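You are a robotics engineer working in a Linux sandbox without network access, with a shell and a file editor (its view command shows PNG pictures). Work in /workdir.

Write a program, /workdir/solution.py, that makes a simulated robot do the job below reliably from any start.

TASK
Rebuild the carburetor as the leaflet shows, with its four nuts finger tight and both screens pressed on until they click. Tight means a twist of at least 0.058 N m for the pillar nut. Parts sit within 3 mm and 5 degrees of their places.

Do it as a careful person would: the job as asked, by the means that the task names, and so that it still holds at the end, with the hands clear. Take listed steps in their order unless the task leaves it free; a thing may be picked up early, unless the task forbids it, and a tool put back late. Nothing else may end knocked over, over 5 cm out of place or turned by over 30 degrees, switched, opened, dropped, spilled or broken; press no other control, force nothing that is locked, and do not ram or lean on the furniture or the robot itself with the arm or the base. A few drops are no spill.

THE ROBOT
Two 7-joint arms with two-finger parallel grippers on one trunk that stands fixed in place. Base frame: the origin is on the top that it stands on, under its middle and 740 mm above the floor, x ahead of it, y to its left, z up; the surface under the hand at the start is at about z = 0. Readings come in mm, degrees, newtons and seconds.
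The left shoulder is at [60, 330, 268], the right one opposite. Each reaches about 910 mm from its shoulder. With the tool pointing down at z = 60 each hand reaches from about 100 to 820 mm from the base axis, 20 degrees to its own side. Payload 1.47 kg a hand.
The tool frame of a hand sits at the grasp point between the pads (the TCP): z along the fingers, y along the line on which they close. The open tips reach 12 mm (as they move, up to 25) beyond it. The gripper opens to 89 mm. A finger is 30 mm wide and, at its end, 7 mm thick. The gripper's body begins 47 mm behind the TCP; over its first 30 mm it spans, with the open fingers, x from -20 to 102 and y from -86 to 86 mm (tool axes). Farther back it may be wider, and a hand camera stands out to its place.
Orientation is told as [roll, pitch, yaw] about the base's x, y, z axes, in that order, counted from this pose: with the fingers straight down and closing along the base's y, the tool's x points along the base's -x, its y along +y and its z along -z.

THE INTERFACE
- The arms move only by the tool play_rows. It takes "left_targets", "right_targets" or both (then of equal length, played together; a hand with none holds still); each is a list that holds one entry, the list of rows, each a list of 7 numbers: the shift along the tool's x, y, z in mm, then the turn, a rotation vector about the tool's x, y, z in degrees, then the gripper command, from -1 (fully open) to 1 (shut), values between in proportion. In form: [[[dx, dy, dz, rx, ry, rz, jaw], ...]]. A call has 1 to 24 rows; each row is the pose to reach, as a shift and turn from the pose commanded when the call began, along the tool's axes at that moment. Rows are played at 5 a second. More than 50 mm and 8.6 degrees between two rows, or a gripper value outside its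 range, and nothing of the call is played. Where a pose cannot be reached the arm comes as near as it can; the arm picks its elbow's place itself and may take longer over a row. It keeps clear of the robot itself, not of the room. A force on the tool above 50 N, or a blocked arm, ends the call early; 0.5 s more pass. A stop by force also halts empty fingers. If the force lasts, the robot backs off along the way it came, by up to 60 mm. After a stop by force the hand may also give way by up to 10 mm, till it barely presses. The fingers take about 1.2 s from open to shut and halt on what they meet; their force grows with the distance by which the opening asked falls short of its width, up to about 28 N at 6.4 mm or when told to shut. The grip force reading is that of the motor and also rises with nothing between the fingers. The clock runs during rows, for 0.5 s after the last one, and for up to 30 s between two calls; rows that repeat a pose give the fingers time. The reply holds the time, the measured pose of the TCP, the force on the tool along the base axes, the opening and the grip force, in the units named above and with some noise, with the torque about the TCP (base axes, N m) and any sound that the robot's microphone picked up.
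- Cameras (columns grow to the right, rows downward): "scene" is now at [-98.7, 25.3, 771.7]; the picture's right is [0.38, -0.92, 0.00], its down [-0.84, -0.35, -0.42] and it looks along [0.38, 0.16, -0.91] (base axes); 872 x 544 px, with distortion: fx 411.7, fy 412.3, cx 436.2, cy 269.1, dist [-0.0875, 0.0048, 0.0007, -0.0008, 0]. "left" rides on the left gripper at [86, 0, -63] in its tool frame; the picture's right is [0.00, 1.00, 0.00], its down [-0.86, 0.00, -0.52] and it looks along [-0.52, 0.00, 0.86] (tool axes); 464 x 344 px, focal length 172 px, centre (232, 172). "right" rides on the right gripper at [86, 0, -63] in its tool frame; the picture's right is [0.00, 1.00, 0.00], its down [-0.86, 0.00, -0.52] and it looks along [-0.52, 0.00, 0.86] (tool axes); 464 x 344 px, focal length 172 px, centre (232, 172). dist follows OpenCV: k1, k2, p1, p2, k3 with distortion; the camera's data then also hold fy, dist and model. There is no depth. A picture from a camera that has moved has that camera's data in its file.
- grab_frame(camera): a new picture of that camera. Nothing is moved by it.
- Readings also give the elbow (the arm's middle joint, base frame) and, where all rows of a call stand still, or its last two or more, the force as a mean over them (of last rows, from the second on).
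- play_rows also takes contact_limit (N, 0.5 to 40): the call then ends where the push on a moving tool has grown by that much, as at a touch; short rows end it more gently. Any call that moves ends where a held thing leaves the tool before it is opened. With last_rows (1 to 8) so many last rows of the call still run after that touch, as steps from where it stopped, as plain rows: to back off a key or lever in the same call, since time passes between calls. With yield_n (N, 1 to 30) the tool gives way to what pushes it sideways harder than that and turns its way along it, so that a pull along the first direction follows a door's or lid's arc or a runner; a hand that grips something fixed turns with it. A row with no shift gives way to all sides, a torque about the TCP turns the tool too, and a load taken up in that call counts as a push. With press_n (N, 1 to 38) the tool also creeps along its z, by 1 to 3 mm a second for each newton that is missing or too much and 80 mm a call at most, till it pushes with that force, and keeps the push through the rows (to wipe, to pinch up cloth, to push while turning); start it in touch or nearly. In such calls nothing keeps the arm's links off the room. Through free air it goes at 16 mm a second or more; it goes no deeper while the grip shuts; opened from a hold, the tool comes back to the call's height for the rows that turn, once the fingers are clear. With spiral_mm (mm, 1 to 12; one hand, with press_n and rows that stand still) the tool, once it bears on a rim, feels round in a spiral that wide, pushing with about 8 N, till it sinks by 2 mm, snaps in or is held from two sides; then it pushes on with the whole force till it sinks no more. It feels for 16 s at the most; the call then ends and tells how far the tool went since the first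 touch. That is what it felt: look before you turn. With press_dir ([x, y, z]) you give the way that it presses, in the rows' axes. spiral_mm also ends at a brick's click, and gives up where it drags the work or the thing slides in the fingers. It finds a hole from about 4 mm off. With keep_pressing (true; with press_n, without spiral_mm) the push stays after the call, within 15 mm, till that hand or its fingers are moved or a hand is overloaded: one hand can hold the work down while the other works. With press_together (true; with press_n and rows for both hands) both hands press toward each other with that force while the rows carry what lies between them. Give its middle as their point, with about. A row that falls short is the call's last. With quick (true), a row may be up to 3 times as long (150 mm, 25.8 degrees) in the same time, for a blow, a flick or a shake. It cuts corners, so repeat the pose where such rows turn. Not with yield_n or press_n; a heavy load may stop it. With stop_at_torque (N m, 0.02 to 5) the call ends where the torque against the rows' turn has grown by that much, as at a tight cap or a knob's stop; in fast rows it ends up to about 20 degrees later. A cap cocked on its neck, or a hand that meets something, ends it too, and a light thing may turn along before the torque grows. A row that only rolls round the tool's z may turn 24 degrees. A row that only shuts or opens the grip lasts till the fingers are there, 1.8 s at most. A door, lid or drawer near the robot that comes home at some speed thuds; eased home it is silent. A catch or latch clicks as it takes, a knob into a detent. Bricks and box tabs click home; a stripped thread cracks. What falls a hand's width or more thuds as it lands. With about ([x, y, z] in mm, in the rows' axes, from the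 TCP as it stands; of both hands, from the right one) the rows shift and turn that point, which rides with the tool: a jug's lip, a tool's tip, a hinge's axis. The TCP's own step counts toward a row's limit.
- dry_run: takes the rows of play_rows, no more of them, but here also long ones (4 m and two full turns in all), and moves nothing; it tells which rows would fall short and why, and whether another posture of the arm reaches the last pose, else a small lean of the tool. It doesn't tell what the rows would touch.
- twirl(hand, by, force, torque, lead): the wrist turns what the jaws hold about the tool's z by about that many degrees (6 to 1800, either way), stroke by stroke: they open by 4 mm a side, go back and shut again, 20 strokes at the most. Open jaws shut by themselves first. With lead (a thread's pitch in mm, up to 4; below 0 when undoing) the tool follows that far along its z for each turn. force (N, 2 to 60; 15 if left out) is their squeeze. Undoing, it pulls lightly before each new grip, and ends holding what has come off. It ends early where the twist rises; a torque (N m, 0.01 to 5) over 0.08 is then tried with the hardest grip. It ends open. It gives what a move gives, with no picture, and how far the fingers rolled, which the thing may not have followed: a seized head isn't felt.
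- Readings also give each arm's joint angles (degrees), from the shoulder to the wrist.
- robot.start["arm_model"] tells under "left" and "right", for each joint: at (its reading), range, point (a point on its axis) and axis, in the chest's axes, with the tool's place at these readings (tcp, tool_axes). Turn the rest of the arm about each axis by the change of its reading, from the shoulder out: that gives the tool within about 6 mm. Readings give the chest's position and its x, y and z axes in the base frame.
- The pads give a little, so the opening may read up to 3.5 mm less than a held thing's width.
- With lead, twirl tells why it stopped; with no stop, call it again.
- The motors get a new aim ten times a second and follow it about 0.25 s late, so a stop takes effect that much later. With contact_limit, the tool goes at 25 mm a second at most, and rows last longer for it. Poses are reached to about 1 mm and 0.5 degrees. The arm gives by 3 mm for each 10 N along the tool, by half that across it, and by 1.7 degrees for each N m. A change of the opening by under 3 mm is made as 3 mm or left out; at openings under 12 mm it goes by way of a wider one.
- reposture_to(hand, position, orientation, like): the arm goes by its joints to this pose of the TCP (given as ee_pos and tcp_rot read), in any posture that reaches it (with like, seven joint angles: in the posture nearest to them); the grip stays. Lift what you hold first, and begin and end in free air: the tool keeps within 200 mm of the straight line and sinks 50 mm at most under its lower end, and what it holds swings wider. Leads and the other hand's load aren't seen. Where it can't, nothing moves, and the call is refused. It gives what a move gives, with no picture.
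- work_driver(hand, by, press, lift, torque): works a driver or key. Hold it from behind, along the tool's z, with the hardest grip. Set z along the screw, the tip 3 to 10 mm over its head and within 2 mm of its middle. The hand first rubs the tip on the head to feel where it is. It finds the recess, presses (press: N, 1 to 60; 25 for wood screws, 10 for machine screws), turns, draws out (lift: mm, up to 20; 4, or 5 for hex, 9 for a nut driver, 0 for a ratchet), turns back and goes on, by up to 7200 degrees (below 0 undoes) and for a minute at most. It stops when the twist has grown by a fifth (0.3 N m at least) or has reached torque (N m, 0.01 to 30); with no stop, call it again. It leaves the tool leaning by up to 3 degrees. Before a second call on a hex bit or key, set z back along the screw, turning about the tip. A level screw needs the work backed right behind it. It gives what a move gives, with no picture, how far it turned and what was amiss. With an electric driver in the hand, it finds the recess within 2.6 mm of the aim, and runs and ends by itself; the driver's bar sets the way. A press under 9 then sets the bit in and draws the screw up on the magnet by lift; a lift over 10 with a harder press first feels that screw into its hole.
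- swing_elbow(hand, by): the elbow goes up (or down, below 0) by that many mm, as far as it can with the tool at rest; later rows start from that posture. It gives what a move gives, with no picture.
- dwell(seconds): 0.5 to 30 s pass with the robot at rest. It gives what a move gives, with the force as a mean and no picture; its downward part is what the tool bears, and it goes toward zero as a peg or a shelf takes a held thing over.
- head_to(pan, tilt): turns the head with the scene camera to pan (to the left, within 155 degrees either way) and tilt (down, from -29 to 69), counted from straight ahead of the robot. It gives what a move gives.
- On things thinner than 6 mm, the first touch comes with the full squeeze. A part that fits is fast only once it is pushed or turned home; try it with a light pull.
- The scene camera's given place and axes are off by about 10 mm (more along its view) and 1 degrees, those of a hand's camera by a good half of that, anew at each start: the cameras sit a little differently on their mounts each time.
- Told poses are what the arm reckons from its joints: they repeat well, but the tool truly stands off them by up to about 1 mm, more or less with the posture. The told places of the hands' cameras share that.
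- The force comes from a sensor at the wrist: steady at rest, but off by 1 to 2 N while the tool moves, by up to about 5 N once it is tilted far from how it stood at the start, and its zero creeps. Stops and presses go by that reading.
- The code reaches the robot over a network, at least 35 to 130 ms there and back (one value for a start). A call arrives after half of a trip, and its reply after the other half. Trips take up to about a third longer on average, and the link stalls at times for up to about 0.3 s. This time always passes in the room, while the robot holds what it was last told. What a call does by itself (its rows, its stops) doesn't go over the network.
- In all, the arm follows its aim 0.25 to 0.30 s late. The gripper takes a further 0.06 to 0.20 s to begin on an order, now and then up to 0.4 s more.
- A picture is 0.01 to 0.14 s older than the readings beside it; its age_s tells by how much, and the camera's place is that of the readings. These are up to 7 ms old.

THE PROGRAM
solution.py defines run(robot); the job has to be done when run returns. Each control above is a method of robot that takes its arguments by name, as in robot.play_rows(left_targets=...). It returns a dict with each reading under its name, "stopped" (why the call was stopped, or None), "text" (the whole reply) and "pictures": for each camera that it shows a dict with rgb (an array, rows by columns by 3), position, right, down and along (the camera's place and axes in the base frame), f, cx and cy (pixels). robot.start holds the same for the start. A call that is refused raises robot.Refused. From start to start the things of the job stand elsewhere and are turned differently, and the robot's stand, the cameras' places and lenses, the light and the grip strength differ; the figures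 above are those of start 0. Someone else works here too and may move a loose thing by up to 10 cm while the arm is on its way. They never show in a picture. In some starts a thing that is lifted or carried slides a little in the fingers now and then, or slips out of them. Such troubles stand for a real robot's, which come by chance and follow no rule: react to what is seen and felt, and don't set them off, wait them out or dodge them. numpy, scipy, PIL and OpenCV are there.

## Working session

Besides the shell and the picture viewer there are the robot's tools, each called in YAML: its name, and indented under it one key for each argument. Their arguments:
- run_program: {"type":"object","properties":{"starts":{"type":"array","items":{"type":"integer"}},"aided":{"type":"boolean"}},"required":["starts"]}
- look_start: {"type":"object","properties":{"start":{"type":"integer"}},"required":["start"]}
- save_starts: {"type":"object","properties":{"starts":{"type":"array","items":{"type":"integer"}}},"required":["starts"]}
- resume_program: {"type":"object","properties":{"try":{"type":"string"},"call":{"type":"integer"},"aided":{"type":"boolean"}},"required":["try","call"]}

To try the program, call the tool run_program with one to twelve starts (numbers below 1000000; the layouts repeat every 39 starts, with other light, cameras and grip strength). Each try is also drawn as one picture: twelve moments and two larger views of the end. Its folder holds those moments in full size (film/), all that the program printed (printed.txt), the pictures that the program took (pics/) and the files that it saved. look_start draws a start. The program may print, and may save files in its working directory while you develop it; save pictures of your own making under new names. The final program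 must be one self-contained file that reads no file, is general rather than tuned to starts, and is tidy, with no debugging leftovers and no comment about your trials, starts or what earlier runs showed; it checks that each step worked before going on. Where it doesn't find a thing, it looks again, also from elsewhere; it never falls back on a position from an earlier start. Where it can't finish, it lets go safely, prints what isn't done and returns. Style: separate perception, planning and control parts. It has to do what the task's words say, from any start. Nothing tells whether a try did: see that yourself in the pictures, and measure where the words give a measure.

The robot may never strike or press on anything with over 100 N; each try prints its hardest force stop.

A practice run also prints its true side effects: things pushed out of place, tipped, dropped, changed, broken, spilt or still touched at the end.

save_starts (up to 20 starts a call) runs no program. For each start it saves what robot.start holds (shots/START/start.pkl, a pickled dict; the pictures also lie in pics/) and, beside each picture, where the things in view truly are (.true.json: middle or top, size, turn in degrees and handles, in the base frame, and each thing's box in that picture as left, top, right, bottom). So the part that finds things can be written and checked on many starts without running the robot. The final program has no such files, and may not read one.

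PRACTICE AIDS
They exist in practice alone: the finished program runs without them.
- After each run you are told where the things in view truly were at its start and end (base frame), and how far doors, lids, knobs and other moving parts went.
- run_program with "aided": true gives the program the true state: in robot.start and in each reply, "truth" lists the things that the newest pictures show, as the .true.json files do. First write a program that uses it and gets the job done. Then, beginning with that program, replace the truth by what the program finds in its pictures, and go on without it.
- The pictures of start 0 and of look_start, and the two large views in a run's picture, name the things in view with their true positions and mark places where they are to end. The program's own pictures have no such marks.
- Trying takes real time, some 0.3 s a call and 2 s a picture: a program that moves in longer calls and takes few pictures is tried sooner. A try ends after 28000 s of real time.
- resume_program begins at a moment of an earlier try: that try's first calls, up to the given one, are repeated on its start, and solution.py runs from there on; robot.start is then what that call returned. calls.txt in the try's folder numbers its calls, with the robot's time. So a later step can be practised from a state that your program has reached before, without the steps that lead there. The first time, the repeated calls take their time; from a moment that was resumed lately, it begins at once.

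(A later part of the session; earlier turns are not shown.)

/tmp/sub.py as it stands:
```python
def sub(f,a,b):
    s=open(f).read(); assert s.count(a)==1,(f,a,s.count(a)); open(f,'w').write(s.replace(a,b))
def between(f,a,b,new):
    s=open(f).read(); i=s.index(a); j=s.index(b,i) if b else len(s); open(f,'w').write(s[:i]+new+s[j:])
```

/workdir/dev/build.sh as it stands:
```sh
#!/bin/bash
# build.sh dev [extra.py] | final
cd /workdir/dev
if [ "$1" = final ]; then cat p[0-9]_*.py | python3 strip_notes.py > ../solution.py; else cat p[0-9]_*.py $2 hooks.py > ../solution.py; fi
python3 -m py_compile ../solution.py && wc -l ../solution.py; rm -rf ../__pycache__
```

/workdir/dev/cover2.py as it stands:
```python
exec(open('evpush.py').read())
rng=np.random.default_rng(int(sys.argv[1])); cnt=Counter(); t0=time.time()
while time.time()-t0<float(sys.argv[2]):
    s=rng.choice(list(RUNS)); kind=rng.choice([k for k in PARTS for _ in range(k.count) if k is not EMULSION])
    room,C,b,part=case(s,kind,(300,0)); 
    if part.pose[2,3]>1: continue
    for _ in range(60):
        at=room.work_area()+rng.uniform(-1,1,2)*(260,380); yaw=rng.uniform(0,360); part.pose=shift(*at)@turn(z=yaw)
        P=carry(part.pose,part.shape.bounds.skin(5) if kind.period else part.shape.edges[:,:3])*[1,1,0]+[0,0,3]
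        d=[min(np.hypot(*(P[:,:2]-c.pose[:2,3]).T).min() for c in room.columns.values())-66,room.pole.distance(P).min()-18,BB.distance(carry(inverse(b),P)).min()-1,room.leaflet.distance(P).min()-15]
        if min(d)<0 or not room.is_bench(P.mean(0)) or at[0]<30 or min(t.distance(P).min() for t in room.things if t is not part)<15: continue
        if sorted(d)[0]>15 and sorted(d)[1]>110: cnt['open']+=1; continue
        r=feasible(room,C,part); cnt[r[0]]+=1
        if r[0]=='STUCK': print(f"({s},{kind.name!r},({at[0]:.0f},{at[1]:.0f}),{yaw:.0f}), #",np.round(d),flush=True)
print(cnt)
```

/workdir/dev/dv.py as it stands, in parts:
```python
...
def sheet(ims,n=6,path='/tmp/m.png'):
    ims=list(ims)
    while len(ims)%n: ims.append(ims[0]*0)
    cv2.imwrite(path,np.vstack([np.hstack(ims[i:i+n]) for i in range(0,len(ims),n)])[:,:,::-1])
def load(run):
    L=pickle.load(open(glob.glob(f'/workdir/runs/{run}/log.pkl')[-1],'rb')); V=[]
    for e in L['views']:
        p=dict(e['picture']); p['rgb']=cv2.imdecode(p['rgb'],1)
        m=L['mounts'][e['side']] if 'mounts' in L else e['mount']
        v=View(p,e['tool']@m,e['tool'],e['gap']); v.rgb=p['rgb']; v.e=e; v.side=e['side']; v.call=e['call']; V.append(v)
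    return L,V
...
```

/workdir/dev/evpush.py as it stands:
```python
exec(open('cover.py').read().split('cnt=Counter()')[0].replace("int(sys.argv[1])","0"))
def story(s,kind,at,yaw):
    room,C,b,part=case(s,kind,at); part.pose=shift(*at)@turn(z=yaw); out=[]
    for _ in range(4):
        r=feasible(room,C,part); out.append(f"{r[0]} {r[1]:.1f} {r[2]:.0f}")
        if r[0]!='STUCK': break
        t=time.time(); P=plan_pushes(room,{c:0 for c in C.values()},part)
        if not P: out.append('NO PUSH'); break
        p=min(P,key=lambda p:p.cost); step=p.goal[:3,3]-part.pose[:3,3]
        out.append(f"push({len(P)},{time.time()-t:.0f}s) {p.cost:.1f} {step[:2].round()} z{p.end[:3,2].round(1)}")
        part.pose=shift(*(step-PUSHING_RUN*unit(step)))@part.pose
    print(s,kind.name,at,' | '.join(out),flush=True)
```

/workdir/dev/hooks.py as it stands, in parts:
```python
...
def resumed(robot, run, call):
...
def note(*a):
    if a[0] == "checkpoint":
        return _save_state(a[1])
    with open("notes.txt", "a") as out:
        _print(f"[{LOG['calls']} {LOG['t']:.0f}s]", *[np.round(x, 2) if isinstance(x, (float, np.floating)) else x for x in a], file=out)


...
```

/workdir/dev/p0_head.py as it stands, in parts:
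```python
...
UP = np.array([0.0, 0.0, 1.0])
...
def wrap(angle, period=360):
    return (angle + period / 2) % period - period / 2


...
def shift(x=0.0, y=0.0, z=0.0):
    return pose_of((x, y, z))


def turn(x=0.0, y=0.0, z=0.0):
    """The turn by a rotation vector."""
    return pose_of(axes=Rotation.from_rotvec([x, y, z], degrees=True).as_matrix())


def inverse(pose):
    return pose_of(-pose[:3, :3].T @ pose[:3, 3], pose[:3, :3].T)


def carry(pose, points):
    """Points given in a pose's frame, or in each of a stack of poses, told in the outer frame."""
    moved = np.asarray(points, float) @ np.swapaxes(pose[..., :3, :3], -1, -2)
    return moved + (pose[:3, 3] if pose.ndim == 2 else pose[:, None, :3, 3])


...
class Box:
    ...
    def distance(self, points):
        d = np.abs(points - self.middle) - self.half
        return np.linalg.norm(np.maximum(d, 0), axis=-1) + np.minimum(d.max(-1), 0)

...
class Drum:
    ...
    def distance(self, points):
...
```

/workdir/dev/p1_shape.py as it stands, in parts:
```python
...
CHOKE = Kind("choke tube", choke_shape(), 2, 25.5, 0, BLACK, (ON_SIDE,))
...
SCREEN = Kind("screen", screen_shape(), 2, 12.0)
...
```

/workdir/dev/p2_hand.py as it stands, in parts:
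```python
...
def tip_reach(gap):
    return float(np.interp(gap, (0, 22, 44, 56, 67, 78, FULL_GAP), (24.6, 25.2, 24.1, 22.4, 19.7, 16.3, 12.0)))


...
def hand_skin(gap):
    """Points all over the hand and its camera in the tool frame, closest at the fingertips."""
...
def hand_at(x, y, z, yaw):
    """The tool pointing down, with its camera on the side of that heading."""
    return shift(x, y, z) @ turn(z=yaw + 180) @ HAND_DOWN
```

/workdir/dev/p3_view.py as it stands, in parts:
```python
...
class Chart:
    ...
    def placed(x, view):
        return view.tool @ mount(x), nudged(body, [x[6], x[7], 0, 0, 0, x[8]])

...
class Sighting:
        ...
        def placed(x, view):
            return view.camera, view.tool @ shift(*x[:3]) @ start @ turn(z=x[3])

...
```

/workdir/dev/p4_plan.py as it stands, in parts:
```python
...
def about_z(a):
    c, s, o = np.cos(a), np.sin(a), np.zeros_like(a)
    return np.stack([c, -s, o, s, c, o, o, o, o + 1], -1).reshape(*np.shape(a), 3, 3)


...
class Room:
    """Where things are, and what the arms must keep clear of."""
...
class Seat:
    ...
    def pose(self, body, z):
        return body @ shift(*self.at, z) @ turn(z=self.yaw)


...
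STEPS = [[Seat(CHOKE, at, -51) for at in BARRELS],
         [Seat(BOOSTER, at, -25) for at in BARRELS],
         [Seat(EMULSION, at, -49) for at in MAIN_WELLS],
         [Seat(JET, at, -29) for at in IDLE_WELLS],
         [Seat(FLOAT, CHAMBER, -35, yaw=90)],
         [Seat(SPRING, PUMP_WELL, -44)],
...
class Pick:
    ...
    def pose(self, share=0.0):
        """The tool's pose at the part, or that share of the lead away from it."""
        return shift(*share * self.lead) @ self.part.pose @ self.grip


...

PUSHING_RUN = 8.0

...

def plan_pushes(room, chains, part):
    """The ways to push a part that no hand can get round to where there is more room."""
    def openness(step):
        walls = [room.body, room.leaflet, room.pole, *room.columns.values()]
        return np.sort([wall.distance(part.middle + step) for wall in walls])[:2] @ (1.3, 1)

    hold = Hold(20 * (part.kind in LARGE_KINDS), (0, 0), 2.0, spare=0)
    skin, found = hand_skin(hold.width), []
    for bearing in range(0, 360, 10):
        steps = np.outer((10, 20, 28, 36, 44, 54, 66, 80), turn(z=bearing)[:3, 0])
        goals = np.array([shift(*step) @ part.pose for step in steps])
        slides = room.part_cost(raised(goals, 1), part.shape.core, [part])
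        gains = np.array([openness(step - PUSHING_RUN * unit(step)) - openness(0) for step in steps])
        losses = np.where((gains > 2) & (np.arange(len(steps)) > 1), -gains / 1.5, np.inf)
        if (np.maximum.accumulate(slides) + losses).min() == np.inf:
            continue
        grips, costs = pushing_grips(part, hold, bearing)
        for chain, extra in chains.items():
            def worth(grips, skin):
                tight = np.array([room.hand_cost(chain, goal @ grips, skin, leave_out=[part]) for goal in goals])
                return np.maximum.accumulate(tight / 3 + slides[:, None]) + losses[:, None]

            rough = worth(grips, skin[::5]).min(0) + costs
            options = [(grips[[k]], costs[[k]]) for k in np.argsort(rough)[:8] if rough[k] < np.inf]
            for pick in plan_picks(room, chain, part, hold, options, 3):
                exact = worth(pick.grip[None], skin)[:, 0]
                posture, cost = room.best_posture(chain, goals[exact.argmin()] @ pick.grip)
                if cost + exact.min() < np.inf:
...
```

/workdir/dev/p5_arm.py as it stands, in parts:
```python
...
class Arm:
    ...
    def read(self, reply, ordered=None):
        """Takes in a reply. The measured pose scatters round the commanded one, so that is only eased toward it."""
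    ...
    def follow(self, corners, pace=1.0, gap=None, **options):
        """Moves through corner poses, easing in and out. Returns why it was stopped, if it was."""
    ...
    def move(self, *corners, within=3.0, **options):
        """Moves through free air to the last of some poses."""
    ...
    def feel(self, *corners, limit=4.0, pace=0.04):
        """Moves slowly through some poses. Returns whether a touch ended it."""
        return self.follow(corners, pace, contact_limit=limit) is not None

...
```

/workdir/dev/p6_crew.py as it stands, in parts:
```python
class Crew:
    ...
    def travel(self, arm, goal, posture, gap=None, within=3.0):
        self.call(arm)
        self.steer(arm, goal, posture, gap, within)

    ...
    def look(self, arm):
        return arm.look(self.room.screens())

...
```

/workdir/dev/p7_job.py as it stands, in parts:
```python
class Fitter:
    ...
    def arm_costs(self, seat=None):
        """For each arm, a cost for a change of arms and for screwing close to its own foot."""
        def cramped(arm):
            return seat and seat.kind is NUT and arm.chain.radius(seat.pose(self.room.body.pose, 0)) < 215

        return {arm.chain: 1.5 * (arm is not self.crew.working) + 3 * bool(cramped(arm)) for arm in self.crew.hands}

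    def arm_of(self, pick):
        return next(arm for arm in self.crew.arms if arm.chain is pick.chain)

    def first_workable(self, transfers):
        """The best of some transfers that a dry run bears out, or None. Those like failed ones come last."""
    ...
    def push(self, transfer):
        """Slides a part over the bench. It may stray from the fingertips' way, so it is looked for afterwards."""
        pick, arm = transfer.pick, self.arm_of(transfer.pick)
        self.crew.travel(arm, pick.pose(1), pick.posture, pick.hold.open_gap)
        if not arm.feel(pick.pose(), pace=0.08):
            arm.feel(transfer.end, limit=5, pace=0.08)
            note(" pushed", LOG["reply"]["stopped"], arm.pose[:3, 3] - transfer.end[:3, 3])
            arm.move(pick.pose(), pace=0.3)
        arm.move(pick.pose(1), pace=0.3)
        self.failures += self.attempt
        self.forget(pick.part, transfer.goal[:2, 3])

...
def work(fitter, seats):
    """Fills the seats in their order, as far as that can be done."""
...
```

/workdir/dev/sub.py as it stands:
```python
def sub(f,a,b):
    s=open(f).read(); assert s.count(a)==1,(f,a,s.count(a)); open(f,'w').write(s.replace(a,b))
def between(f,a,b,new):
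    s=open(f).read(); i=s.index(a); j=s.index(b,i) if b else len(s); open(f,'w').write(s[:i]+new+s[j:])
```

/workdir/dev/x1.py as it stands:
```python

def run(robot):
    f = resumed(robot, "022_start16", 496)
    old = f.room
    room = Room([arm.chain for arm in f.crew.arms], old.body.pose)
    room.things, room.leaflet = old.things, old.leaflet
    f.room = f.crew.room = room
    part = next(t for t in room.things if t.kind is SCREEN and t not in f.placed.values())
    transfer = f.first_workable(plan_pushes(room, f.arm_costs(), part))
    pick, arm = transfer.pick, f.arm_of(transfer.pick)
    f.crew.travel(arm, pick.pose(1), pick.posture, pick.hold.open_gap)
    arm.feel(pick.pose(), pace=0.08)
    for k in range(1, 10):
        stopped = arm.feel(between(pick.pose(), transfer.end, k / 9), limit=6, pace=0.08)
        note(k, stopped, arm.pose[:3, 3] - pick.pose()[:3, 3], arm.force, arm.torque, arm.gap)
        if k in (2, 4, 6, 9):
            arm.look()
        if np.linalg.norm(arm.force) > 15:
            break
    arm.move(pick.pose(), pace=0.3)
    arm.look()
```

View /tmp/m.png

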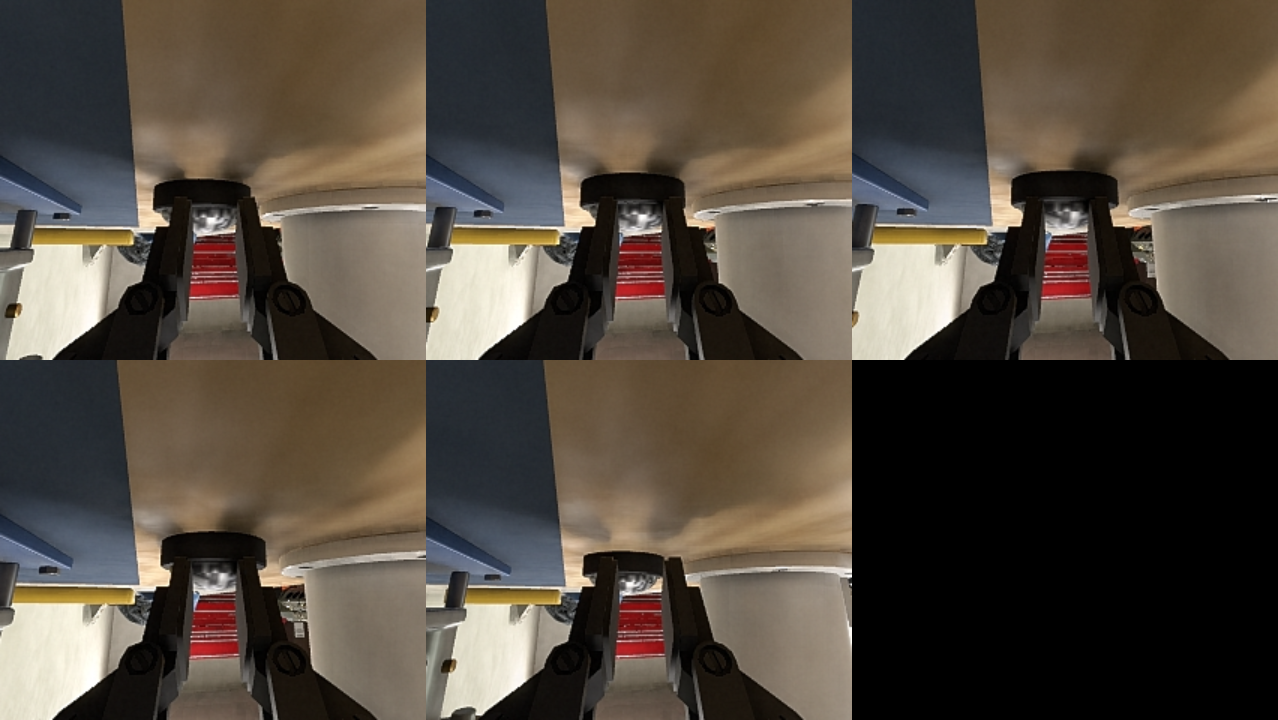

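```bash
cd /workdir/dev; cat > /tmp/a.py <<'EOF'
exec(open('sub.py').read())
between('p4_plan.py','PUSHING_RUN = 8.0','def plan_pushes(','''PUSHING_RUN = 5.0


def pushing_grips(part, hold, bearing):
    """Poses of the tool, in a part's frame, from which the fingers can push or draw it toward a bearing, and their costs."""
    way, skin = turn(z=bearing)[:3, 0], hand_skin(hold.width)
    asides, slants = (grid.ravel() for grid in np.meshgrid((0, 15, -15, 180, 165, 195), np.arange(-70, 71, 7)))
    poses = np.array([hand_at(*part.middle - way * (part.shape.span + 40), bearing + aside) @ turn(y=slant)
                      for aside, slant in zip(asides, slants)]) @ shift(z=-tip_reach(hold.width))
    poses[:, 2, 3] += hold.tips - carry(poses, skin)[..., 2].min(1)
    for _ in range(8):
        fingers = carry(poses, skin[skin[:, 2] > -15])
        gaps = part.distance(fingers)
        poses[:, :3, 3] += np.outer(gaps.min(1) - PUSHING_RUN, way)
    touching = fingers[np.arange(len(poses)), gaps.argmin(1)]
    downward = part.distance(touching + UP) - part.distance(touching)
    good = (np.abs(part.distance(carry(poses, skin)).min(1) - PUSHING_RUN) < 1) & (downward < 0.75)
    good &= touching[:, 2] < hold.tips + part.shape.bounds.half[:2].min()
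    costs = np.abs(wrap(asides, 180)) / 15 + np.abs(slants) / 70 + 8 * downward ** 2
    return inverse(part.pose) @ poses[good], costs[good]


''')
sub('p4_plan.py','''        if (np.maximum.accumulate(slides) + losses).min() == np.inf:
            continue
        grips, costs = pushing_grips(part, hold, bearing)
''','''        grips, costs = pushing_grips(part, hold, bearing)
        if (np.maximum.accumulate(slides) + losses).min() == np.inf or not len(grips):
            continue
''')
sub('p7_job.py',"arm.feel(transfer.end, limit=5, pace=0.08)","arm.feel(transfer.end, limit=11, pace=0.08)")
open('x1.py','w').write('''

def run(robot):
    f = resumed(robot, "022_start16", 496)
    old = f.room
    room = Room([arm.chain for arm in f.crew.arms], old.body.pose)
    room.things, room.leaflet = old.things, old.leaflet
    f.room = f.crew.room = room
    work(f, [seat for step in STEPS for seat in step if seat not in f.placed])
''')
EOF
python3 - < /tmp/a.py; ./build.sh dev x1.py
cat > /tmp/b.py <<'EOF'
exec(open('evpush.py').read())
for c in [(16,SCREEN,(172,315),0),(16,SCREEN,(172,335),0),(16,SCREEN,(190,325),0),(16,SCREEN,(215,325),0),(18,SCREEN,(208,314),0),(17,CHOKE,(206,336),0)]: story(*c)
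EOF
python3 - < /tmp/b.py; cat /tmp/cover11.txt
```

```text
2427 ../solution.py
16 screen (172, 315) STUCK 0.0 0 | push(12,9s) 2.9 [ 0. 66.] z[-0.2  0.9 -0.3] | aside13 7.4 56
16 screen (172, 335) STUCK 0.0 0 | push(15,10s) 3.4 [ -8. -43.] z[-0.2 -0.9 -0.5] | STUCK 0.0 0 | push(3,7s) -25.9 [ 14. -79.] z[-0.1  0.7 -0.7] | aside13 1.5 28
16 screen (190, 325) STUCK 0.0 0 | push(14,11s) 3.0 [  0. -36.] z[-0.  -0.9 -0.5] | aside13 8.1 56
16 screen (215, 325) STUCK 0.0 0 | push(5,12s) 4.1 [ 0. 66.] z[ 0.2  0.9 -0.3] | aside13 8.5 56
18 screen (208, 314) STUCK 0.0 0 | push(8,12s) 1.4 [ 11. -65.] z[ 0.2 -0.9 -0.3] | aside13 6.1 56
17 choke tube (206, 336) aside7 9.9 63
(18,'screen',(208,314),207), # [ 55. 279.  15. 282.]
(17,'choke tube',(206,336),199), # [ 62. 306.  28. 300.]
(11,'float',(159,318),169), # [  1. 266.  60. 328.]
(11,'float',(201,364),48), # [ 45. 311.  20. 289.]
(6,'idle jet',(132,306),260), # [  6. 259.  66. 334.]
(15,'pillar nut',(136,342),211), # [  2. 287. 105. 385.]
(15,'float',(178,355),306), # [ 32. 301.  44. 324.]
(1,'pillar nut',(113,387),324), # [  4. 324. 279. 407.]
(11,'booster venturi',(167,363),22), # [ 23. 301.  57. 326.]
(18,'screen',(222,300),174), # [ 71. 276.   2. 268.]
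(18,'screen',(198,334),28), # [ 45. 291.  25. 292.]
(17,'trumpet',(171,313),224), # [  2. 232.  28. 301.]
(2,'pump plunger',(135,-314),171), # [  3. 264. 271. 410.]
(3,'pillar nut',(79,403),68), # [  2. 332. 329. 474.]
(15,'float',(200,379),174), # [ 47. 334.  18. 298.]
(19,'float',(114,392),123), # [  0. 308. 237. 392.]
```

resume_program:
  try: "022_start16"
  call: 496

```text
start 16: the program ran to its end; ended at 2380 s after 188 calls; force stops 0; side effects: none; picture: runs/027_start16/film.png
truly, at the start (base frame, mm): choke tube middle [278.0, 194.0, 13.0], turned -68.0 degrees; choke tube middle [53.0, 94.0, 13.0], turned 164.0 degrees; booster venturi middle [301.0, 72.0, 12.0], turned 105.0 degrees; booster venturi middle [373.0, 450.0, 12.0], turned -128.0 degrees; emulsion tube middle [480.0, 221.0, 28.0], turned -83.0 degrees; emulsion tube middle [486.0, 175.0, 28.0], turned -74.0 degrees; idle jet middle [398.0, 127.0, 14.0], turned -1.0 degrees; fuel float middle [380.0, -24.0, 17.0], turned 6.0 degrees; pump spring middle [221.0, 23.0, 10.0], turned 22.0 degrees; pump plunger middle [103.0, 85.0, 18.0], turned -27.0 degrees; carburetor cover middle [210.0, 520.0, 17.0], turned 132.0 degrees; air trumpet middle [269.0, 718.0, 18.0], turned 36.0 degrees; air trumpet middle [452.0, 658.0, 18.0], turned -88.0 degrees; pillar nut middle [351.0, 643.0, 25.0], turned -128.0 degrees; pillar nut middle [418.0, 248.0, 25.0], turned 118.0 degrees; pillar nut middle [375.0, 551.0, 25.0], turned 153.0 degrees
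truly, at the end (base frame, mm): booster venturi middle [305.0, 280.0, 105.0], turned -90.0 degrees; pump plunger middle [377.0, 281.0, 112.0], turned 49.0 degrees; carburetor cover middle [325.0, 325.0, 135.0], turned -90.0 degrees; air trumpet middle [305.0, 280.0, 142.0], turned -90.0 degrees; air trumpet middle [305.0, 370.0, 142.0], turned -89.0 degrees; pillar nut middle [347.0, 370.0, 153.0], turned -159.0 degrees; pillar nut middle [263.0, 280.0, 153.0], turned 80.0 degrees; pillar nut middle [263.0, 370.0, 153.0], turned 142.0 degrees; pillar nut middle [347.0, 280.0, 153.0], turned -159.0 degrees; gauze screen middle [166.0, 371.0, 12.0], turned 9.0 degrees; gauze screen middle [305.0, 370.0, 165.0], turned -94.0 degrees; bearing bridge middle [330.0, -720.0, 10.0], turned -88.0 degrees; bearing bridge middle [330.0, -775.0, 10.0], turned -92.0 degrees; camshaft rest middle [365.0, -617.0, 17.0], turned 0.0 degrees; yellow tray middle [345.0, 943.0, 18.0], turned -90.0 degrees; nut block middle [465.0, 560.0, 8.0], turned -90.0 degrees
Stopped: the screen could not be fitted. Not done: screen.
```

```bash
cd /workdir/dev; cut -c1-200 ../runs/027_start16/notes.txt | tail -50; tail -3 /tmp/cover11.txt
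```

```text
[498 0s]   dry run: left hand would fall short: row 9 (row 9: the arm would meet the robot's body; short by 28.0 mm and 12.0 degrees; another posture of the arm reaches the last pose)
[499 0s]   dry run: left hand would fall short: row 9 (row 9: the arm would meet the robot's body; short by 28.0 mm and 12.0 degrees; another posture of the arm reaches the last pose)
[500 1959s] UNWIND left [  36.    24.1 -114.3  109.2   22.2   81.9  -58.2] [-59.03  -7.74  -5.58 110.19  -0.7   77.43 -39.  ]
[502 1962s] PLAN screen [173. 315.] left 14.31 5.08 lean 63 63 lead [ 2. -8. 14.] gap 20 to [173. 381.  -1.] [-56.  -8.  -8. 110.  -1.  78. -39.]
[505 1975s]  pushed None [ 0.38 -0.12  0.15]
[517 1998s]   suspects screen [(np.float64(0.84), array([167., 371.])), (np.float64(0.27), array([181., 373.]))]
[529 2016s]   recognise screen [166.84 371.18] 6 [(np.float64(0.84), 0)]
[529 2016s] FOUND screen [166.72 370.92   9.63] 0 0.84
[530 2016s] PLAN screen [167. 371.] left -23.38 6.23 lean 49 49 lead [ 2. 26. 23.] gap 20 to [153. 450.  -1.] [-45. -70.   8. 170.   8.  79.  91.]
[534 2044s]  pushed None [ 0.43 -0.04 -0.12]
[542 2059s]   suspects screen [(np.float64(0.81), array([167., 371.])), (np.float64(0.28), array([184., 373.]))]
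[554 2076s]   recognise screen [166.69 371.02] 6 [(np.float64(0.84), 0)]
[554 2076s] FOUND screen [166.73 371.03   9.84] 0 0.84
[555 2076s] PLAN screen [167. 371.] left -23.86 5.81 lean 49 49 lead [ 2. 26. 23.] gap 20 to [153. 450.  -1.] [-46. -70.   8. 170.   8.  79.  91.]
[559 2104s]  pushed None [ 0.38  0.26 -0.12]
[567 2119s]   suspects screen [(np.float64(0.82), array([167., 371.])), (np.float64(0.3), array([183., 374.]))]
[579 2136s]   recognise screen [166.65 371.03] 6 [(np.float64(0.83), 0)]
[579 2136s] FOUND screen [166.65 371.     9.57] 0 0.83
[580 2136s] PLAN screen [167. 371.] left -23.36 6.32 lean 49 49 lead [ 2. 26. 23.] gap 20 to [153. 450.  -1.] [-46. -70.   9. 170.   8.  80.  91.]
[584 2164s]  pushed None [-0.69 -0.28 -0.32]
[592 2179s]   suspects screen [(np.float64(0.82), array([167., 371.])), (np.float64(0.28), array([181., 374.]))]
[604 2196s]   recognise screen [166.82 370.93] 6 [(np.float64(0.84), 0)]
[604 2196s] FOUND screen [166.74 370.97   9.61] 0 0.84
[605 2196s] PLAN screen [167. 371.] left -23.39 6.25 lean 49 49 lead [ 2. 26. 23.] gap 20 to [153. 450.  -1.] [-48. -70.  10. 170.  10.  80.  89.]
[609 2223s]  pushed None [-0.09 -0.41 -0.32]
[617 2239s]   suspects screen [(np.float64(0.82), array([167., 371.])), (np.float64(0.29), array([181., 373.]))]
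[629 2255s]   recognise screen [166.93 371.15] 6 [(np.float64(0.84), 0)]
[629 2255s] FOUND screen [166.72 371.12   9.77] 0 0.84
[630 2255s]   dry run: left hand would fall short: row 7, 8 (row 7: the arm would meet the robot's body; short by 31.0 mm and 0.0 degrees; another posture of the arm reaches the last pose)
[631 2255s]   dry run: left hand would fall short: row 7, 8 (row 7: the arm would meet the robot's body; short by 31.0 mm and 0.0 degrees; no clear posture reaches the last pose from here; it does wit
[632 2255s] PLAN screen [167. 371.] left -23.8 5.94 lean 49 49 lead [ 2. 26. 23.] gap 20 to [153. 450.  -1.] [-49. -70.  11. 170.  10.  80.  88.]
[636 2284s]  pushed None [-0.29 -0.51  0.08]
[644 2300s]   suspects screen [(np.float64(0.84), array([167., 371.])), (np.float64(0.3), array([183., 376.]))]
[656 2317s]   recognise screen [166.78 371.2 ] 6 [(np.float64(0.84), 0)]
[656 2317s] FOUND screen [166.66 371.21   9.79] 0 0.84
[657 2317s]   dry run: left hand would fall short: row 7, 8 (row 7: the arm would meet the robot's body; short by 31.0 mm and 0.0 degrees; another posture of the arm reaches the last pose)
[658 2317s]   dry run: left hand would fall short: row 7, 8 (row 7: the arm would meet the robot's body; short by 31.0 mm and 0.0 degrees; no clear posture reaches the last pose from here; it does wit
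[659 2317s] PLAN screen [167. 371.] left -23.9 5.9 lean 49 49 lead [ 2. 26. 23.] gap 20 to [153. 450.  -1.] [-49. -70.  12. 170.  11.  80.  88.]
[663 2344s]  pushed None [-0.03  0.02  0.08]
[671 2360s]   suspects screen [(np.float64(0.81), array([167., 371.])), (np.float64(0.28), array([181., 371.]))]
[683 2377s]   recognise screen [166.79 371.12] 6 [(np.float64(0.84), 0)]
[683 2377s] FOUND screen [166.69 371.01   9.65] 0 0.84
[683 2377s] PRINT Stopped: the screen could not be fitted. Not done: screen.
[684 2380s] real 648.4 cpu 94.99 wall 09:52:22
(19,'float',(114,392),123), # [  0. 308. 237. 392.]
(17,'pump plunger',(106,391),293), # [  2. 327. 139. 411.]
Counter({'open': 1775, 'aside13': 332, 'direct': 301, 'STUCK': 17, 'aside7': 3})
```

```bash
cd /workdir/dev; cat > /tmp/a.py <<'EOF'
exec(open('sub.py').read())
sub('p4_plan.py','''    downward = part.distance(touching + UP) - part.distance(touching)
    good = (np.abs(part.distance(carry(poses, skin)).min(1) - PUSHING_RUN) < 1) & (downward < 0.75)
''','''    downward, backward = (part.distance(touching + step) - part.distance(touching) for step in (UP, -way))
    good = (np.abs(part.distance(carry(poses, skin)).min(1) - PUSHING_RUN) < 1) & (backward > 0.55)
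''')
sub('p4_plan.py',"-gains / 1.5, np.inf)","-12 * np.tanh(gains / 18), np.inf)")
EOF
python3 - < /tmp/a.py; ./build.sh dev x1.py
cat > /tmp/b.py <<'EOF'
exec(open('evpush.py').read())
L=[eval(l.split('#')[0].strip().rstrip(',')) for l in open('/tmp/cover11.txt') if l[0]=='(']
L=[(16,'screen',(167,371),0),(16,'screen',(172,315),0)]+L
for c in L[int(sys.argv[1])::2]: story(c[0],K[c[1]],c[2],c[3])
EOF
python3 - 0 < /tmp/b.py > /tmp/s0.txt & python3 - 1 < /tmp/b.py > /tmp/s1.txt; wait; cat /tmp/s0.txt /tmp/s1.txt
```

```text
2427 ../solution.py
16 screen (167, 371) aside7 8.1 63
18 screen (208, 314) STUCK 0.0 0 | push(9,13s) 2.3 [  9. -53.] z[ 0.2 -0.9 -0.5] | aside13 7.9 56
11 float (159, 318) STUCK 0.0 0 | NO PUSH
6 idle jet (132, 306) STUCK 0.0 0 | NO PUSH
15 float (178, 355) STUCK 0.0 0 | push(1,7s) 4.3 [-18.  31.] z[-0.3  0.3 -0.9] | STUCK 0.0 0 | NO PUSH
11 booster venturi (167, 363) STUCK 0.0 0 | push(6,10s) -2.1 [-10.  26.] z[-0.3  0.5 -0.8] | aside13 5.6 42
18 screen (198, 334) STUCK 0.0 0 | push(14,12s) 1.4 [ -0. -66.] z[-0.  -0.9 -0.5] | aside13 3.9 56
2 pump plunger (135, -314) STUCK 0.0 0 | NO PUSH
15 float (200, 379) STUCK 0.0 0 | NO PUSH
17 pump plunger (106, 391) STUCK 0.0 0 | NO PUSH
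16 screen (172, 315) STUCK 0.0 0 | push(12,11s) 3.6 [ 0. 66.] z[-0.2  0.9 -0.3] | aside13 7.4 56
17 choke tube (206, 336) STUCK 0.0 0 | NO PUSH
11 float (201, 364) STUCK 0.0 0 | NO PUSH
15 pillar nut (136, 342) STUCK 0.0 0 | NO PUSH
1 pillar nut (113, 387) STUCK 0.0 0 | NO PUSH
18 screen (222, 300) STUCK 0.0 0 | push(1,12s) -1.5 [-40. -69.] z[ 0.4  0.7 -0.7] | aside13 1.9 28
17 trumpet (171, 313) STUCK 0.0 0 | push(13,10s) 1.0 [ -6. -35.] z[-0.2 -0.9 -0.5] | aside13 3.7 42
3 pillar nut (79, 403) STUCK 0.0 0 | NO PUSH
19 float (114, 392) STUCK 0.0 0 | NO PUSH
```

```bash
cd /workdir/dev; cat > /tmp/a.py <<'EOF'
exec(open('sub.py').read())
sub('p4_plan.py','''    good &= touching[:, 2] < hold.tips + part.shape.bounds.half[:2].min()
    costs = np.abs(wrap(asides, 180)) / 15 + np.abs(slants) / 70 + 8 * downward ** 2
''','''    toppling = np.maximum(touching[:, 2] / part.shape.bounds.half[:2].min() - 1, 0)
    costs = np.abs(wrap(asides, 180)) / 15 + np.abs(slants) / 70 + 8 * downward ** 2 + 5 * toppling
''')
EOF
python3 - < /tmp/a.py; ./build.sh dev x1.py
cat > /tmp/b.py <<'EOF'
exec(open('evpush.py').read())
L=[eval(l.split('#')[0].strip().rstrip(',')) for l in open('/tmp/cover11.txt') if l[0]=='(']
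L=[l for l in L if l[1] not in ('screen','trumpet')]
for c in L[int(sys.argv[1])::2]: story(c[0],K[c[1]],c[2],c[3])
EOF
python3 - 0 < /tmp/b.py > /tmp/s0.txt & python3 - 1 < /tmp/b.py > /tmp/s1.txt; wait; cat /tmp/s0.txt /tmp/s1.txt
```

```text
2427 ../solution.py
17 choke tube (206, 336) STUCK 0.0 0 | push(11,11s) 5.9 [  9. -53.] z[ 0.1 -0.7 -0.7] | aside13 4.2 56
11 float (201, 364) STUCK 0.0 0 | push(13,14s) -2.3 [-8. 43.] z[-0.1  0.6 -0.8] | STUCK 0.0 0 | push(5,10s) -1.3 [-51.  61.] z[ 0.5 -0.6 -0.6] | aside13 1.8 42
15 pillar nut (136, 342) STUCK 0.0 0 | NO PUSH
1 pillar nut (113, 387) STUCK 0.0 0 | NO PUSH
2 pump plunger (135, -314) STUCK 0.0 0 | NO PUSH
15 float (200, 379) STUCK 0.0 0 | push(11,12s) 2.7 [-10.  26.] z[-0.1  0.7 -0.7] | STUCK 0.0 0 | push(9,10s) -1.6 [-14.  79.] z[ 0.1 -0.8 -0.6] | aside13 3.8 56
17 pump plunger (106, 391) STUCK 0.0 0 | NO PUSH
11 float (159, 318) STUCK 0.0 0 | NO PUSH
6 idle jet (132, 306) STUCK 0.0 0 | NO PUSH
15 float (178, 355) STUCK 0.0 0 | push(23,13s) -0.3 [-9. 53.] z[-0.2  0.5 -0.8] | aside13 11.0 70
11 booster venturi (167, 363) STUCK 0.0 0 | push(14,13s) -1.7 [-10.  26.] z[-0.3  0.5 -0.8] | aside13 5.6 42
3 pillar nut (79, 403) STUCK 0.0 0 | NO PUSH
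19 float (114, 392) STUCK 0.0 0 | NO PUSH
```

resume_program:
  try: "022_start16"
  call: 496

```text
start 16: the program ran to its end; ended at 2263 s after 139 calls; force stops 0; side effects: none; picture: runs/028_start16/film.png
truly, at the start (base frame, mm): choke tube middle [278.0, 194.0, 13.0], turned -68.0 degrees; choke tube middle [53.0, 94.0, 13.0], turned 164.0 degrees; booster venturi middle [301.0, 72.0, 12.0], turned 105.0 degrees; booster venturi middle [373.0, 450.0, 12.0], turned -128.0 degrees; emulsion tube middle [480.0, 221.0, 28.0], turned -83.0 degrees; emulsion tube middle [486.0, 175.0, 28.0], turned -74.0 degrees; idle jet middle [398.0, 127.0, 14.0], turned -1.0 degrees; fuel float middle [380.0, -24.0, 17.0], turned 6.0 degrees; pump spring middle [221.0, 23.0, 10.0], turned 22.0 degrees; pump plunger middle [103.0, 85.0, 18.0], turned -27.0 degrees; carburetor cover middle [210.0, 520.0, 17.0], turned 132.0 degrees; air trumpet middle [269.0, 718.0, 18.0], turned 36.0 degrees; air trumpet middle [452.0, 658.0, 18.0], turned -88.0 degrees; pillar nut middle [351.0, 643.0, 25.0], turned -128.0 degrees; pillar nut middle [418.0, 248.0, 25.0], turned 118.0 degrees; pillar nut middle [375.0, 551.0, 25.0], turned 153.0 degrees
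truly, at the end (base frame, mm): choke tube middle [305.0, 280.0, 80.0], turned 62.0 degrees; booster venturi middle [305.0, 280.0, 105.0], turned -90.0 degrees; pump plunger middle [377.0, 281.0, 112.0], turned 49.0 degrees; carburetor cover middle [325.0, 325.0, 135.0], turned -90.0 degrees; air trumpet middle [305.0, 280.0, 142.0], turned -90.0 degrees; air trumpet middle [305.0, 370.0, 142.0], turned -89.0 degrees; pillar nut middle [347.0, 370.0, 153.0], turned -159.0 degrees; pillar nut middle [263.0, 280.0, 153.0], turned 80.0 degrees; pillar nut middle [263.0, 370.0, 153.0], turned 142.0 degrees; pillar nut middle [347.0, 280.0, 153.0], turned -159.0 degrees; gauze screen middle [161.0, 300.0, 12.0], turned 0.0 degrees; gauze screen middle [305.0, 370.0, 165.0], turned -94.0 degrees; bearing bridge middle [330.0, -720.0, 10.0], turned -88.0 degrees; bearing bridge middle [330.0, -775.0, 10.0], turned -92.0 degrees; camshaft rest middle [365.0, -617.0, 17.0], turned 0.0 degrees; yellow tray middle [345.0, 943.0, 18.0], turned -90.0 degrees
Setback: the screen can't be reached.
Setback: the screen can't be reached.
Setback: the screen can't be reached.
Setback: the screen can't be reached.
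Setback: the screen can't be reached.
Stopped: the screen could not be fitted. Not done: screen.
```

```bash
cd /workdir/dev; cut -c1-200 ../runs/028_start16/notes.txt | tail -50
```

```text
[498 0s]   dry run: left hand would fall short: row 9 (row 9: the arm would meet the robot's body; short by 28.0 mm and 12.0 degrees; another posture of the arm reaches the last pose)
[499 0s]   dry run: left hand would fall short: row 9 (row 9: the arm would meet the robot's body; short by 28.0 mm and 12.0 degrees; another posture of the arm reaches the last pose)
[500 1959s] UNWIND left [  36.    24.2 -114.4  109.2   22.3   82.   -58.1] [-60.06  -7.77  -4.7  110.16  -0.5   77.57 -39.  ]
[502 1962s] PLAN screen [173. 315.] left 15.01 5.08 lean 63 63 lead [ 2. -8. 14.] gap 20 to [173. 381.  -1.] [-61.  -8.  -4. 110.  -0.  78. -39.]
[505 1973s]  pushed stopped in row 12 (left hand): the force on the tool changed by as much as was asked; the commanded pose now lies on the row's line, as far along as the tool got [  0.98 -34.42  -0
[517 1996s]   suspects screen [(np.float64(0.76), array([168., 339.])), (np.float64(0.3), array([180., 341.]))]
[517 1996s]   recognise screen [167.57 339.29] 4 [(np.float64(0.76), 0)]
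[517 1996s] FOUND screen [167.57 339.29   9.91] 0 0.76
[518 1996s]   dry run: left hand would fall short: row 11 (row 11: the arm would meet the robot's body; short by 25.0 mm and 0.0 degrees; another posture of the arm reaches the last pose)
[519 1996s]   dry run: left hand would fall short: row 11 (row 11: the arm would meet the robot's body; short by 25.0 mm and 0.0 degrees; no clear posture reaches the last pose from here)
[520 1996s] PLAN screen [168. 339.] left 14.08 4.83 lean 63 63 lead [ 2.  8. 14.] gap 20 to [168. 285.  -1.] [  4. -78. -35. 166. -34.  90. -49.]
[523 2020s]  pushed stopped in row 16 (left hand): the force on the tool changed by as much as was asked; the commanded pose now lies on the row's line, as far along as the tool got [0.03 9.28 0.35]
[533 2040s]   suspects screen [(np.float64(0.8), array([161., 300.])), (np.float64(0.34), array([162., 288.]))]
[541 2053s]   recognise screen [160.98 300.28] 4 [(np.float64(0.82), 0)]
[541 2053s] FOUND screen [161.22 300.34  10.1 ] 0 0.82
[542 2053s]   dry run: left hand would fall short: row 7, 8, 9 (row 7: the arm would meet the robot's body; short by 32.0 mm and 0.0 degrees; another posture of the arm reaches the last pose)
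[543 2053s]   dry run: left hand would fall short: row 7, 8 (row 7: the arm would meet the robot's body; short by 32.0 mm and 0.0 degrees; no clear posture reaches the last pose from here)
[543 2053s] PRINT Setback: the screen can't be reached.
[543 2053s] SETBACK [199.8 240.  184.5] 29.7
[554 2085s]   suspects screen [(np.float64(0.76), array([161., 300.]))]
[562 2098s]   recognise screen [160.99 300.29] 4 [(np.float64(0.82), 0)]
[562 2098s] FOUND screen [160.88 300.25  10.16] 0 0.79
[562 2098s] PRINT Setback: the screen can't be reached.
[562 2098s] SETBACK [199.8 240.2 184.6] 29.7
[573 2127s]   suspects screen [(np.float64(0.72), array([161., 301.]))]
[577 2133s]   recognise screen [160.87 300.5 ] 2 [(np.float64(0.81), 0)]
[577 2133s] FOUND screen [160.76 300.56   9.95] 0 0.75
[578 2133s]   dry run: left hand would fall short: row 7, 8, 9 (row 7: the arm would meet the robot's body; short by 32.0 mm and 0.0 degrees; another posture of the arm reaches the last pose)
[579 2133s]   dry run: left hand would fall short: row 7, 8 (row 7: the arm would meet the robot's body; short by 32.0 mm and 0.0 degrees; no clear posture reaches the last pose from here)
[579 2133s] PRINT Setback: the screen can't be reached.
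[579 2133s] SETBACK [199.7 240.7 184.9] 29.7
[590 2161s]   suspects screen [(np.float64(0.73), array([161., 300.])), (np.float64(0.27), array([163., 287.]))]
[598 2176s]   recognise screen [160.96 300.32] 4 [(np.float64(0.82), 0)]
[598 2176s] FOUND screen [161.11 300.36   9.93] 0 0.73
[599 2176s]   dry run: left hand would fall short: row 10, 11, 12 (row 10: the arm would meet the robot's body; short by 32.0 mm and 0.0 degrees; another posture of the arm reaches the last pose)
[600 2176s]   dry run: left hand would fall short: row 10, 11 (row 10: the arm would meet the robot's body; short by 32.0 mm and 0.0 degrees; no clear posture reaches the last pose from here)
[600 2176s] PRINT Setback: the screen can't be reached.
[600 2176s] SETBACK [199.5 240.8 184.7] 29.7
[611 2206s]   suspects screen [(np.float64(0.77), array([161., 300.]))]
[619 2221s]   recognise screen [160.95 300.37] 4 [(np.float64(0.82), 0)]
[619 2221s] FOUND screen [161.03 300.23  10.29] 0 0.7
[619 2221s] PRINT Setback: the screen can't be reached.
[619 2221s] SETBACK [199.8 240.8 184.6] 29.7
[630 2249s]   suspects screen [(np.float64(0.74), array([161., 300.]))]
[634 2258s]   recognise screen [160.77 300.45] 2 [(np.float64(0.82), 0)]
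[634 2258s] FOUND screen [160.91 300.57   9.93] 0 0.67
[634 2258s] PRINT Stopped: the screen could not be fitted. Not done: screen.
[635 2263s] real 469.74 cpu 84.27 wall 10:07:47
```

```bash
cd /workdir/dev; cat > /tmp/a.py <<'EOF'
exec(open('sub.py').read())
between('p4_plan.py','def pushing_grips(','def plan_pushes(','''def pushing_grips(part, hold, bearing):
    """Poses of the tool, in a part's frame, from which the fingers can push or draw it toward a bearing, and their costs."""
    skin = hand_skin(hold.width)
    asides, slants = (grid.ravel() for grid in np.meshgrid((0, 15, -15, 180, 165, 195), np.arange(-70, 71, 7)))
    ways = about_z(np.radians(bearing + wrap(asides, 180)))[:, :, 0]
    poses = np.array([hand_at(*part.middle - way * (part.shape.span + 40), bearing + aside) @ turn(y=slant)
                      for way, aside, slant in zip(ways, asides, slants)]) @ shift(z=-tip_reach(hold.width))
    poses[:, 2, 3] += hold.tips - carry(poses, skin)[..., 2].min(1)
    for _ in range(8):
        fingers = carry(poses, skin[skin[:, 2] > -15])
        gaps = part.distance(fingers)
        poses[:, :3, 3] += ways * (gaps.min(1, keepdims=True) - PUSHING_RUN)
    touching = fingers[np.arange(len(poses)), gaps.argmin(1)]
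    downward, backward = (part.distance(touching + step) - part.distance(touching) for step in (UP, -ways))
    good = (np.abs(part.distance(carry(poses, skin)).min(1) - PUSHING_RUN) < 1) & (backward > 0.55)
    toppling = np.maximum(touching[:, 2] / part.shape.bounds.half[:2].min() - 1, 0)
    costs = np.abs(wrap(asides, 180)) / 15 + np.abs(slants) / 70 + 8 * downward ** 2 + 5 * toppling
    return inverse(part.pose) @ poses[good], costs[good]


''')
open('x1.py','w').write('''

def run(robot):
    f = resumed(robot, "022_start16", 496)
    old = f.room
    room = Room([arm.chain for arm in f.crew.arms], old.body.pose)
    room.things, room.leaflet = old.things, old.leaflet
    f.room = f.crew.room = room
    part = next(t for t in room.things if t.kind is SCREEN and t not in f.placed.values())
    transfer = f.first_workable(plan_pushes(room, f.arm_costs(), part))
    pick, arm = transfer.pick, f.arm_of(transfer.pick)
    f.crew.travel(arm, pick.pose(1), pick.posture, pick.hold.open_gap)
    arm.feel(pick.pose(), pace=0.08)
    f0 = arm.force
    for k in range(1, 13):
        stopped = arm.follow([between(pick.pose(), transfer.end, k / 12)], pace=0.08)
        note(k, stopped, arm.pose[:3, 3] - pick.pose()[:3, 3], arm.force - f0, arm.torque, arm.gap)
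        if k in (1, 4, 6, 9, 12):
            arm.look()
        if np.linalg.norm(arm.force) > 20:
            break
    arm.move(pick.pose(), pace=0.3)
    arm.look()
''')
EOF
python3 - < /tmp/a.py; ./build.sh dev x1.py
```

```text
2442 ../solution.py
```

resume_program:
  try: "022_start16"
  call: 496

```text
start 16: the program ran to its end; ended at 1998 s after 24 calls; force stops 0; side effects: none; picture: runs/029_start16/film.png
truly, at the start (base frame, mm): choke tube middle [278.0, 194.0, 13.0], turned -68.0 degrees; choke tube middle [53.0, 94.0, 13.0], turned 164.0 degrees; booster venturi middle [301.0, 72.0, 12.0], turned 105.0 degrees; booster venturi middle [373.0, 450.0, 12.0], turned -128.0 degrees; emulsion tube middle [480.0, 221.0, 28.0], turned -83.0 degrees; emulsion tube middle [486.0, 175.0, 28.0], turned -74.0 degrees; idle jet middle [398.0, 127.0, 14.0], turned -1.0 degrees; fuel float middle [380.0, -24.0, 17.0], turned 6.0 degrees; pump spring middle [221.0, 23.0, 10.0], turned 22.0 degrees; pump plunger middle [103.0, 85.0, 18.0], turned -27.0 degrees; carburetor cover middle [210.0, 520.0, 17.0], turned 132.0 degrees; air trumpet middle [269.0, 718.0, 18.0], turned 36.0 degrees; air trumpet middle [452.0, 658.0, 18.0], turned -88.0 degrees; pillar nut middle [351.0, 643.0, 25.0], turned -128.0 degrees; pillar nut middle [418.0, 248.0, 25.0], turned 118.0 degrees; pillar nut middle [375.0, 551.0, 25.0], turned 153.0 degrees
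truly, at the end (base frame, mm): booster venturi middle [305.0, 280.0, 105.0], turned -90.0 degrees; pump plunger middle [377.0, 281.0, 112.0], turned 49.0 degrees; carburetor cover middle [325.0, 325.0, 135.0], turned -90.0 degrees; air trumpet middle [305.0, 280.0, 142.0], turned -90.0 degrees; air trumpet middle [305.0, 370.0, 142.0], turned -89.0 degrees; pillar nut middle [347.0, 370.0, 153.0], turned -159.0 degrees; pillar nut middle [263.0, 280.0, 153.0], turned 80.0 degrees; pillar nut middle [263.0, 370.0, 153.0], turned 142.0 degrees; pillar nut middle [347.0, 280.0, 153.0], turned -159.0 degrees; gauze screen middle [172.0, 315.0, 12.0], turned 5.0 degrees; gauze screen middle [305.0, 370.0, 165.0], turned -94.0 degrees; bearing bridge middle [330.0, -720.0, 10.0], turned -88.0 degrees; bearing bridge middle [330.0, -775.0, 10.0], turned -92.0 degrees; camshaft rest middle [365.0, -617.0, 17.0], turned 0.0 degrees; jet block middle [489.0, 153.0, 11.0], turned -83.0 degrees; nut block middle [465.0, 560.0, 8.0], turned -90.0 degrees
```

```bash
cd /workdir/dev; cut -c1-200 ../runs/029_start16/notes.txt; python3 - <<'EOF'
exec(open('dv.py').read())
L,V=load('029_start16')
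sheet([cv2.resize((255*(v.rgb[110:270,140:324]/255.)**.6).astype(np.uint8),None,fx=2.2,fy=2.2) for v in V[-6:]],3)
EOF
```

```text
[498 0s] PLAN screen [173. 315.] left -0.63 10.63 lean 49 49 lead [ 2. -7. 17.] gap 20 to [173. 235.  -1.] [ 105.   73. -135.  151.   42.   94.  -85.]
[502 1975s] 1 None [ 0.74 -6.37 -0.02] [0.  0.1 0. ] [-0.38  0.03  0.14] 19.5
[504 1977s] 2 None [  0.64 -13.27  -0.42] [ 0.1  0.  -0.1] [-0.36  0.05  0.16] 19.5
[505 1979s] 3 None [  0.14 -19.57  -0.32] [ 0.   0.  -0.1] [-0.35  0.03  0.14] 19.5
[506 1981s] 4 None [  0.14 -27.27  -0.22] [ 0.1  0.1 -0.1] [-0.36  0.03  0.15] 19.5
[508 1983s] 5 None [  0.34 -32.67  -0.22] [ 0.1  0.  -0.2] [-0.35  0.04  0.16] 19.5
[509 1984s] 6 None [  0.04 -40.47  -0.12] [ 0.1 -0.2 -0.2] [-0.34  0.04  0.15] 19.5
[511 1986s] 7 None [ -0.06 -46.97   0.28] [ 0.   0.  -0.2] [-0.35  0.03  0.14] 19.5
[512 1988s] 8 None [ -0.06 -52.47   0.38] [-0.1 -0.1 -0.1] [-0.34  0.03  0.13] 19.5
[513 1990s] 9 None [ -0.06 -60.27   0.08] [-0.1  0.2  0. ] [-0.38  0.02  0.13] 19.5
[515 1992s] 10 None [ -0.26 -66.87  -0.32] [-0.1 -0.3 -0.1] [-0.33  0.03  0.12] 19.5
[516 1993s] 11 None [  0.24 -73.17  -0.12] [0.1 0.  0. ] [-0.36  0.05  0.16] 19.5
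[517 1995s] 12 None [  0.04 -80.27   0.58] [ 0.  -0.2 -0.2] [-0.33  0.03  0.14] 19.5
[520 1998s] real 58.88 cpu 10.83 wall 10:11:44
```

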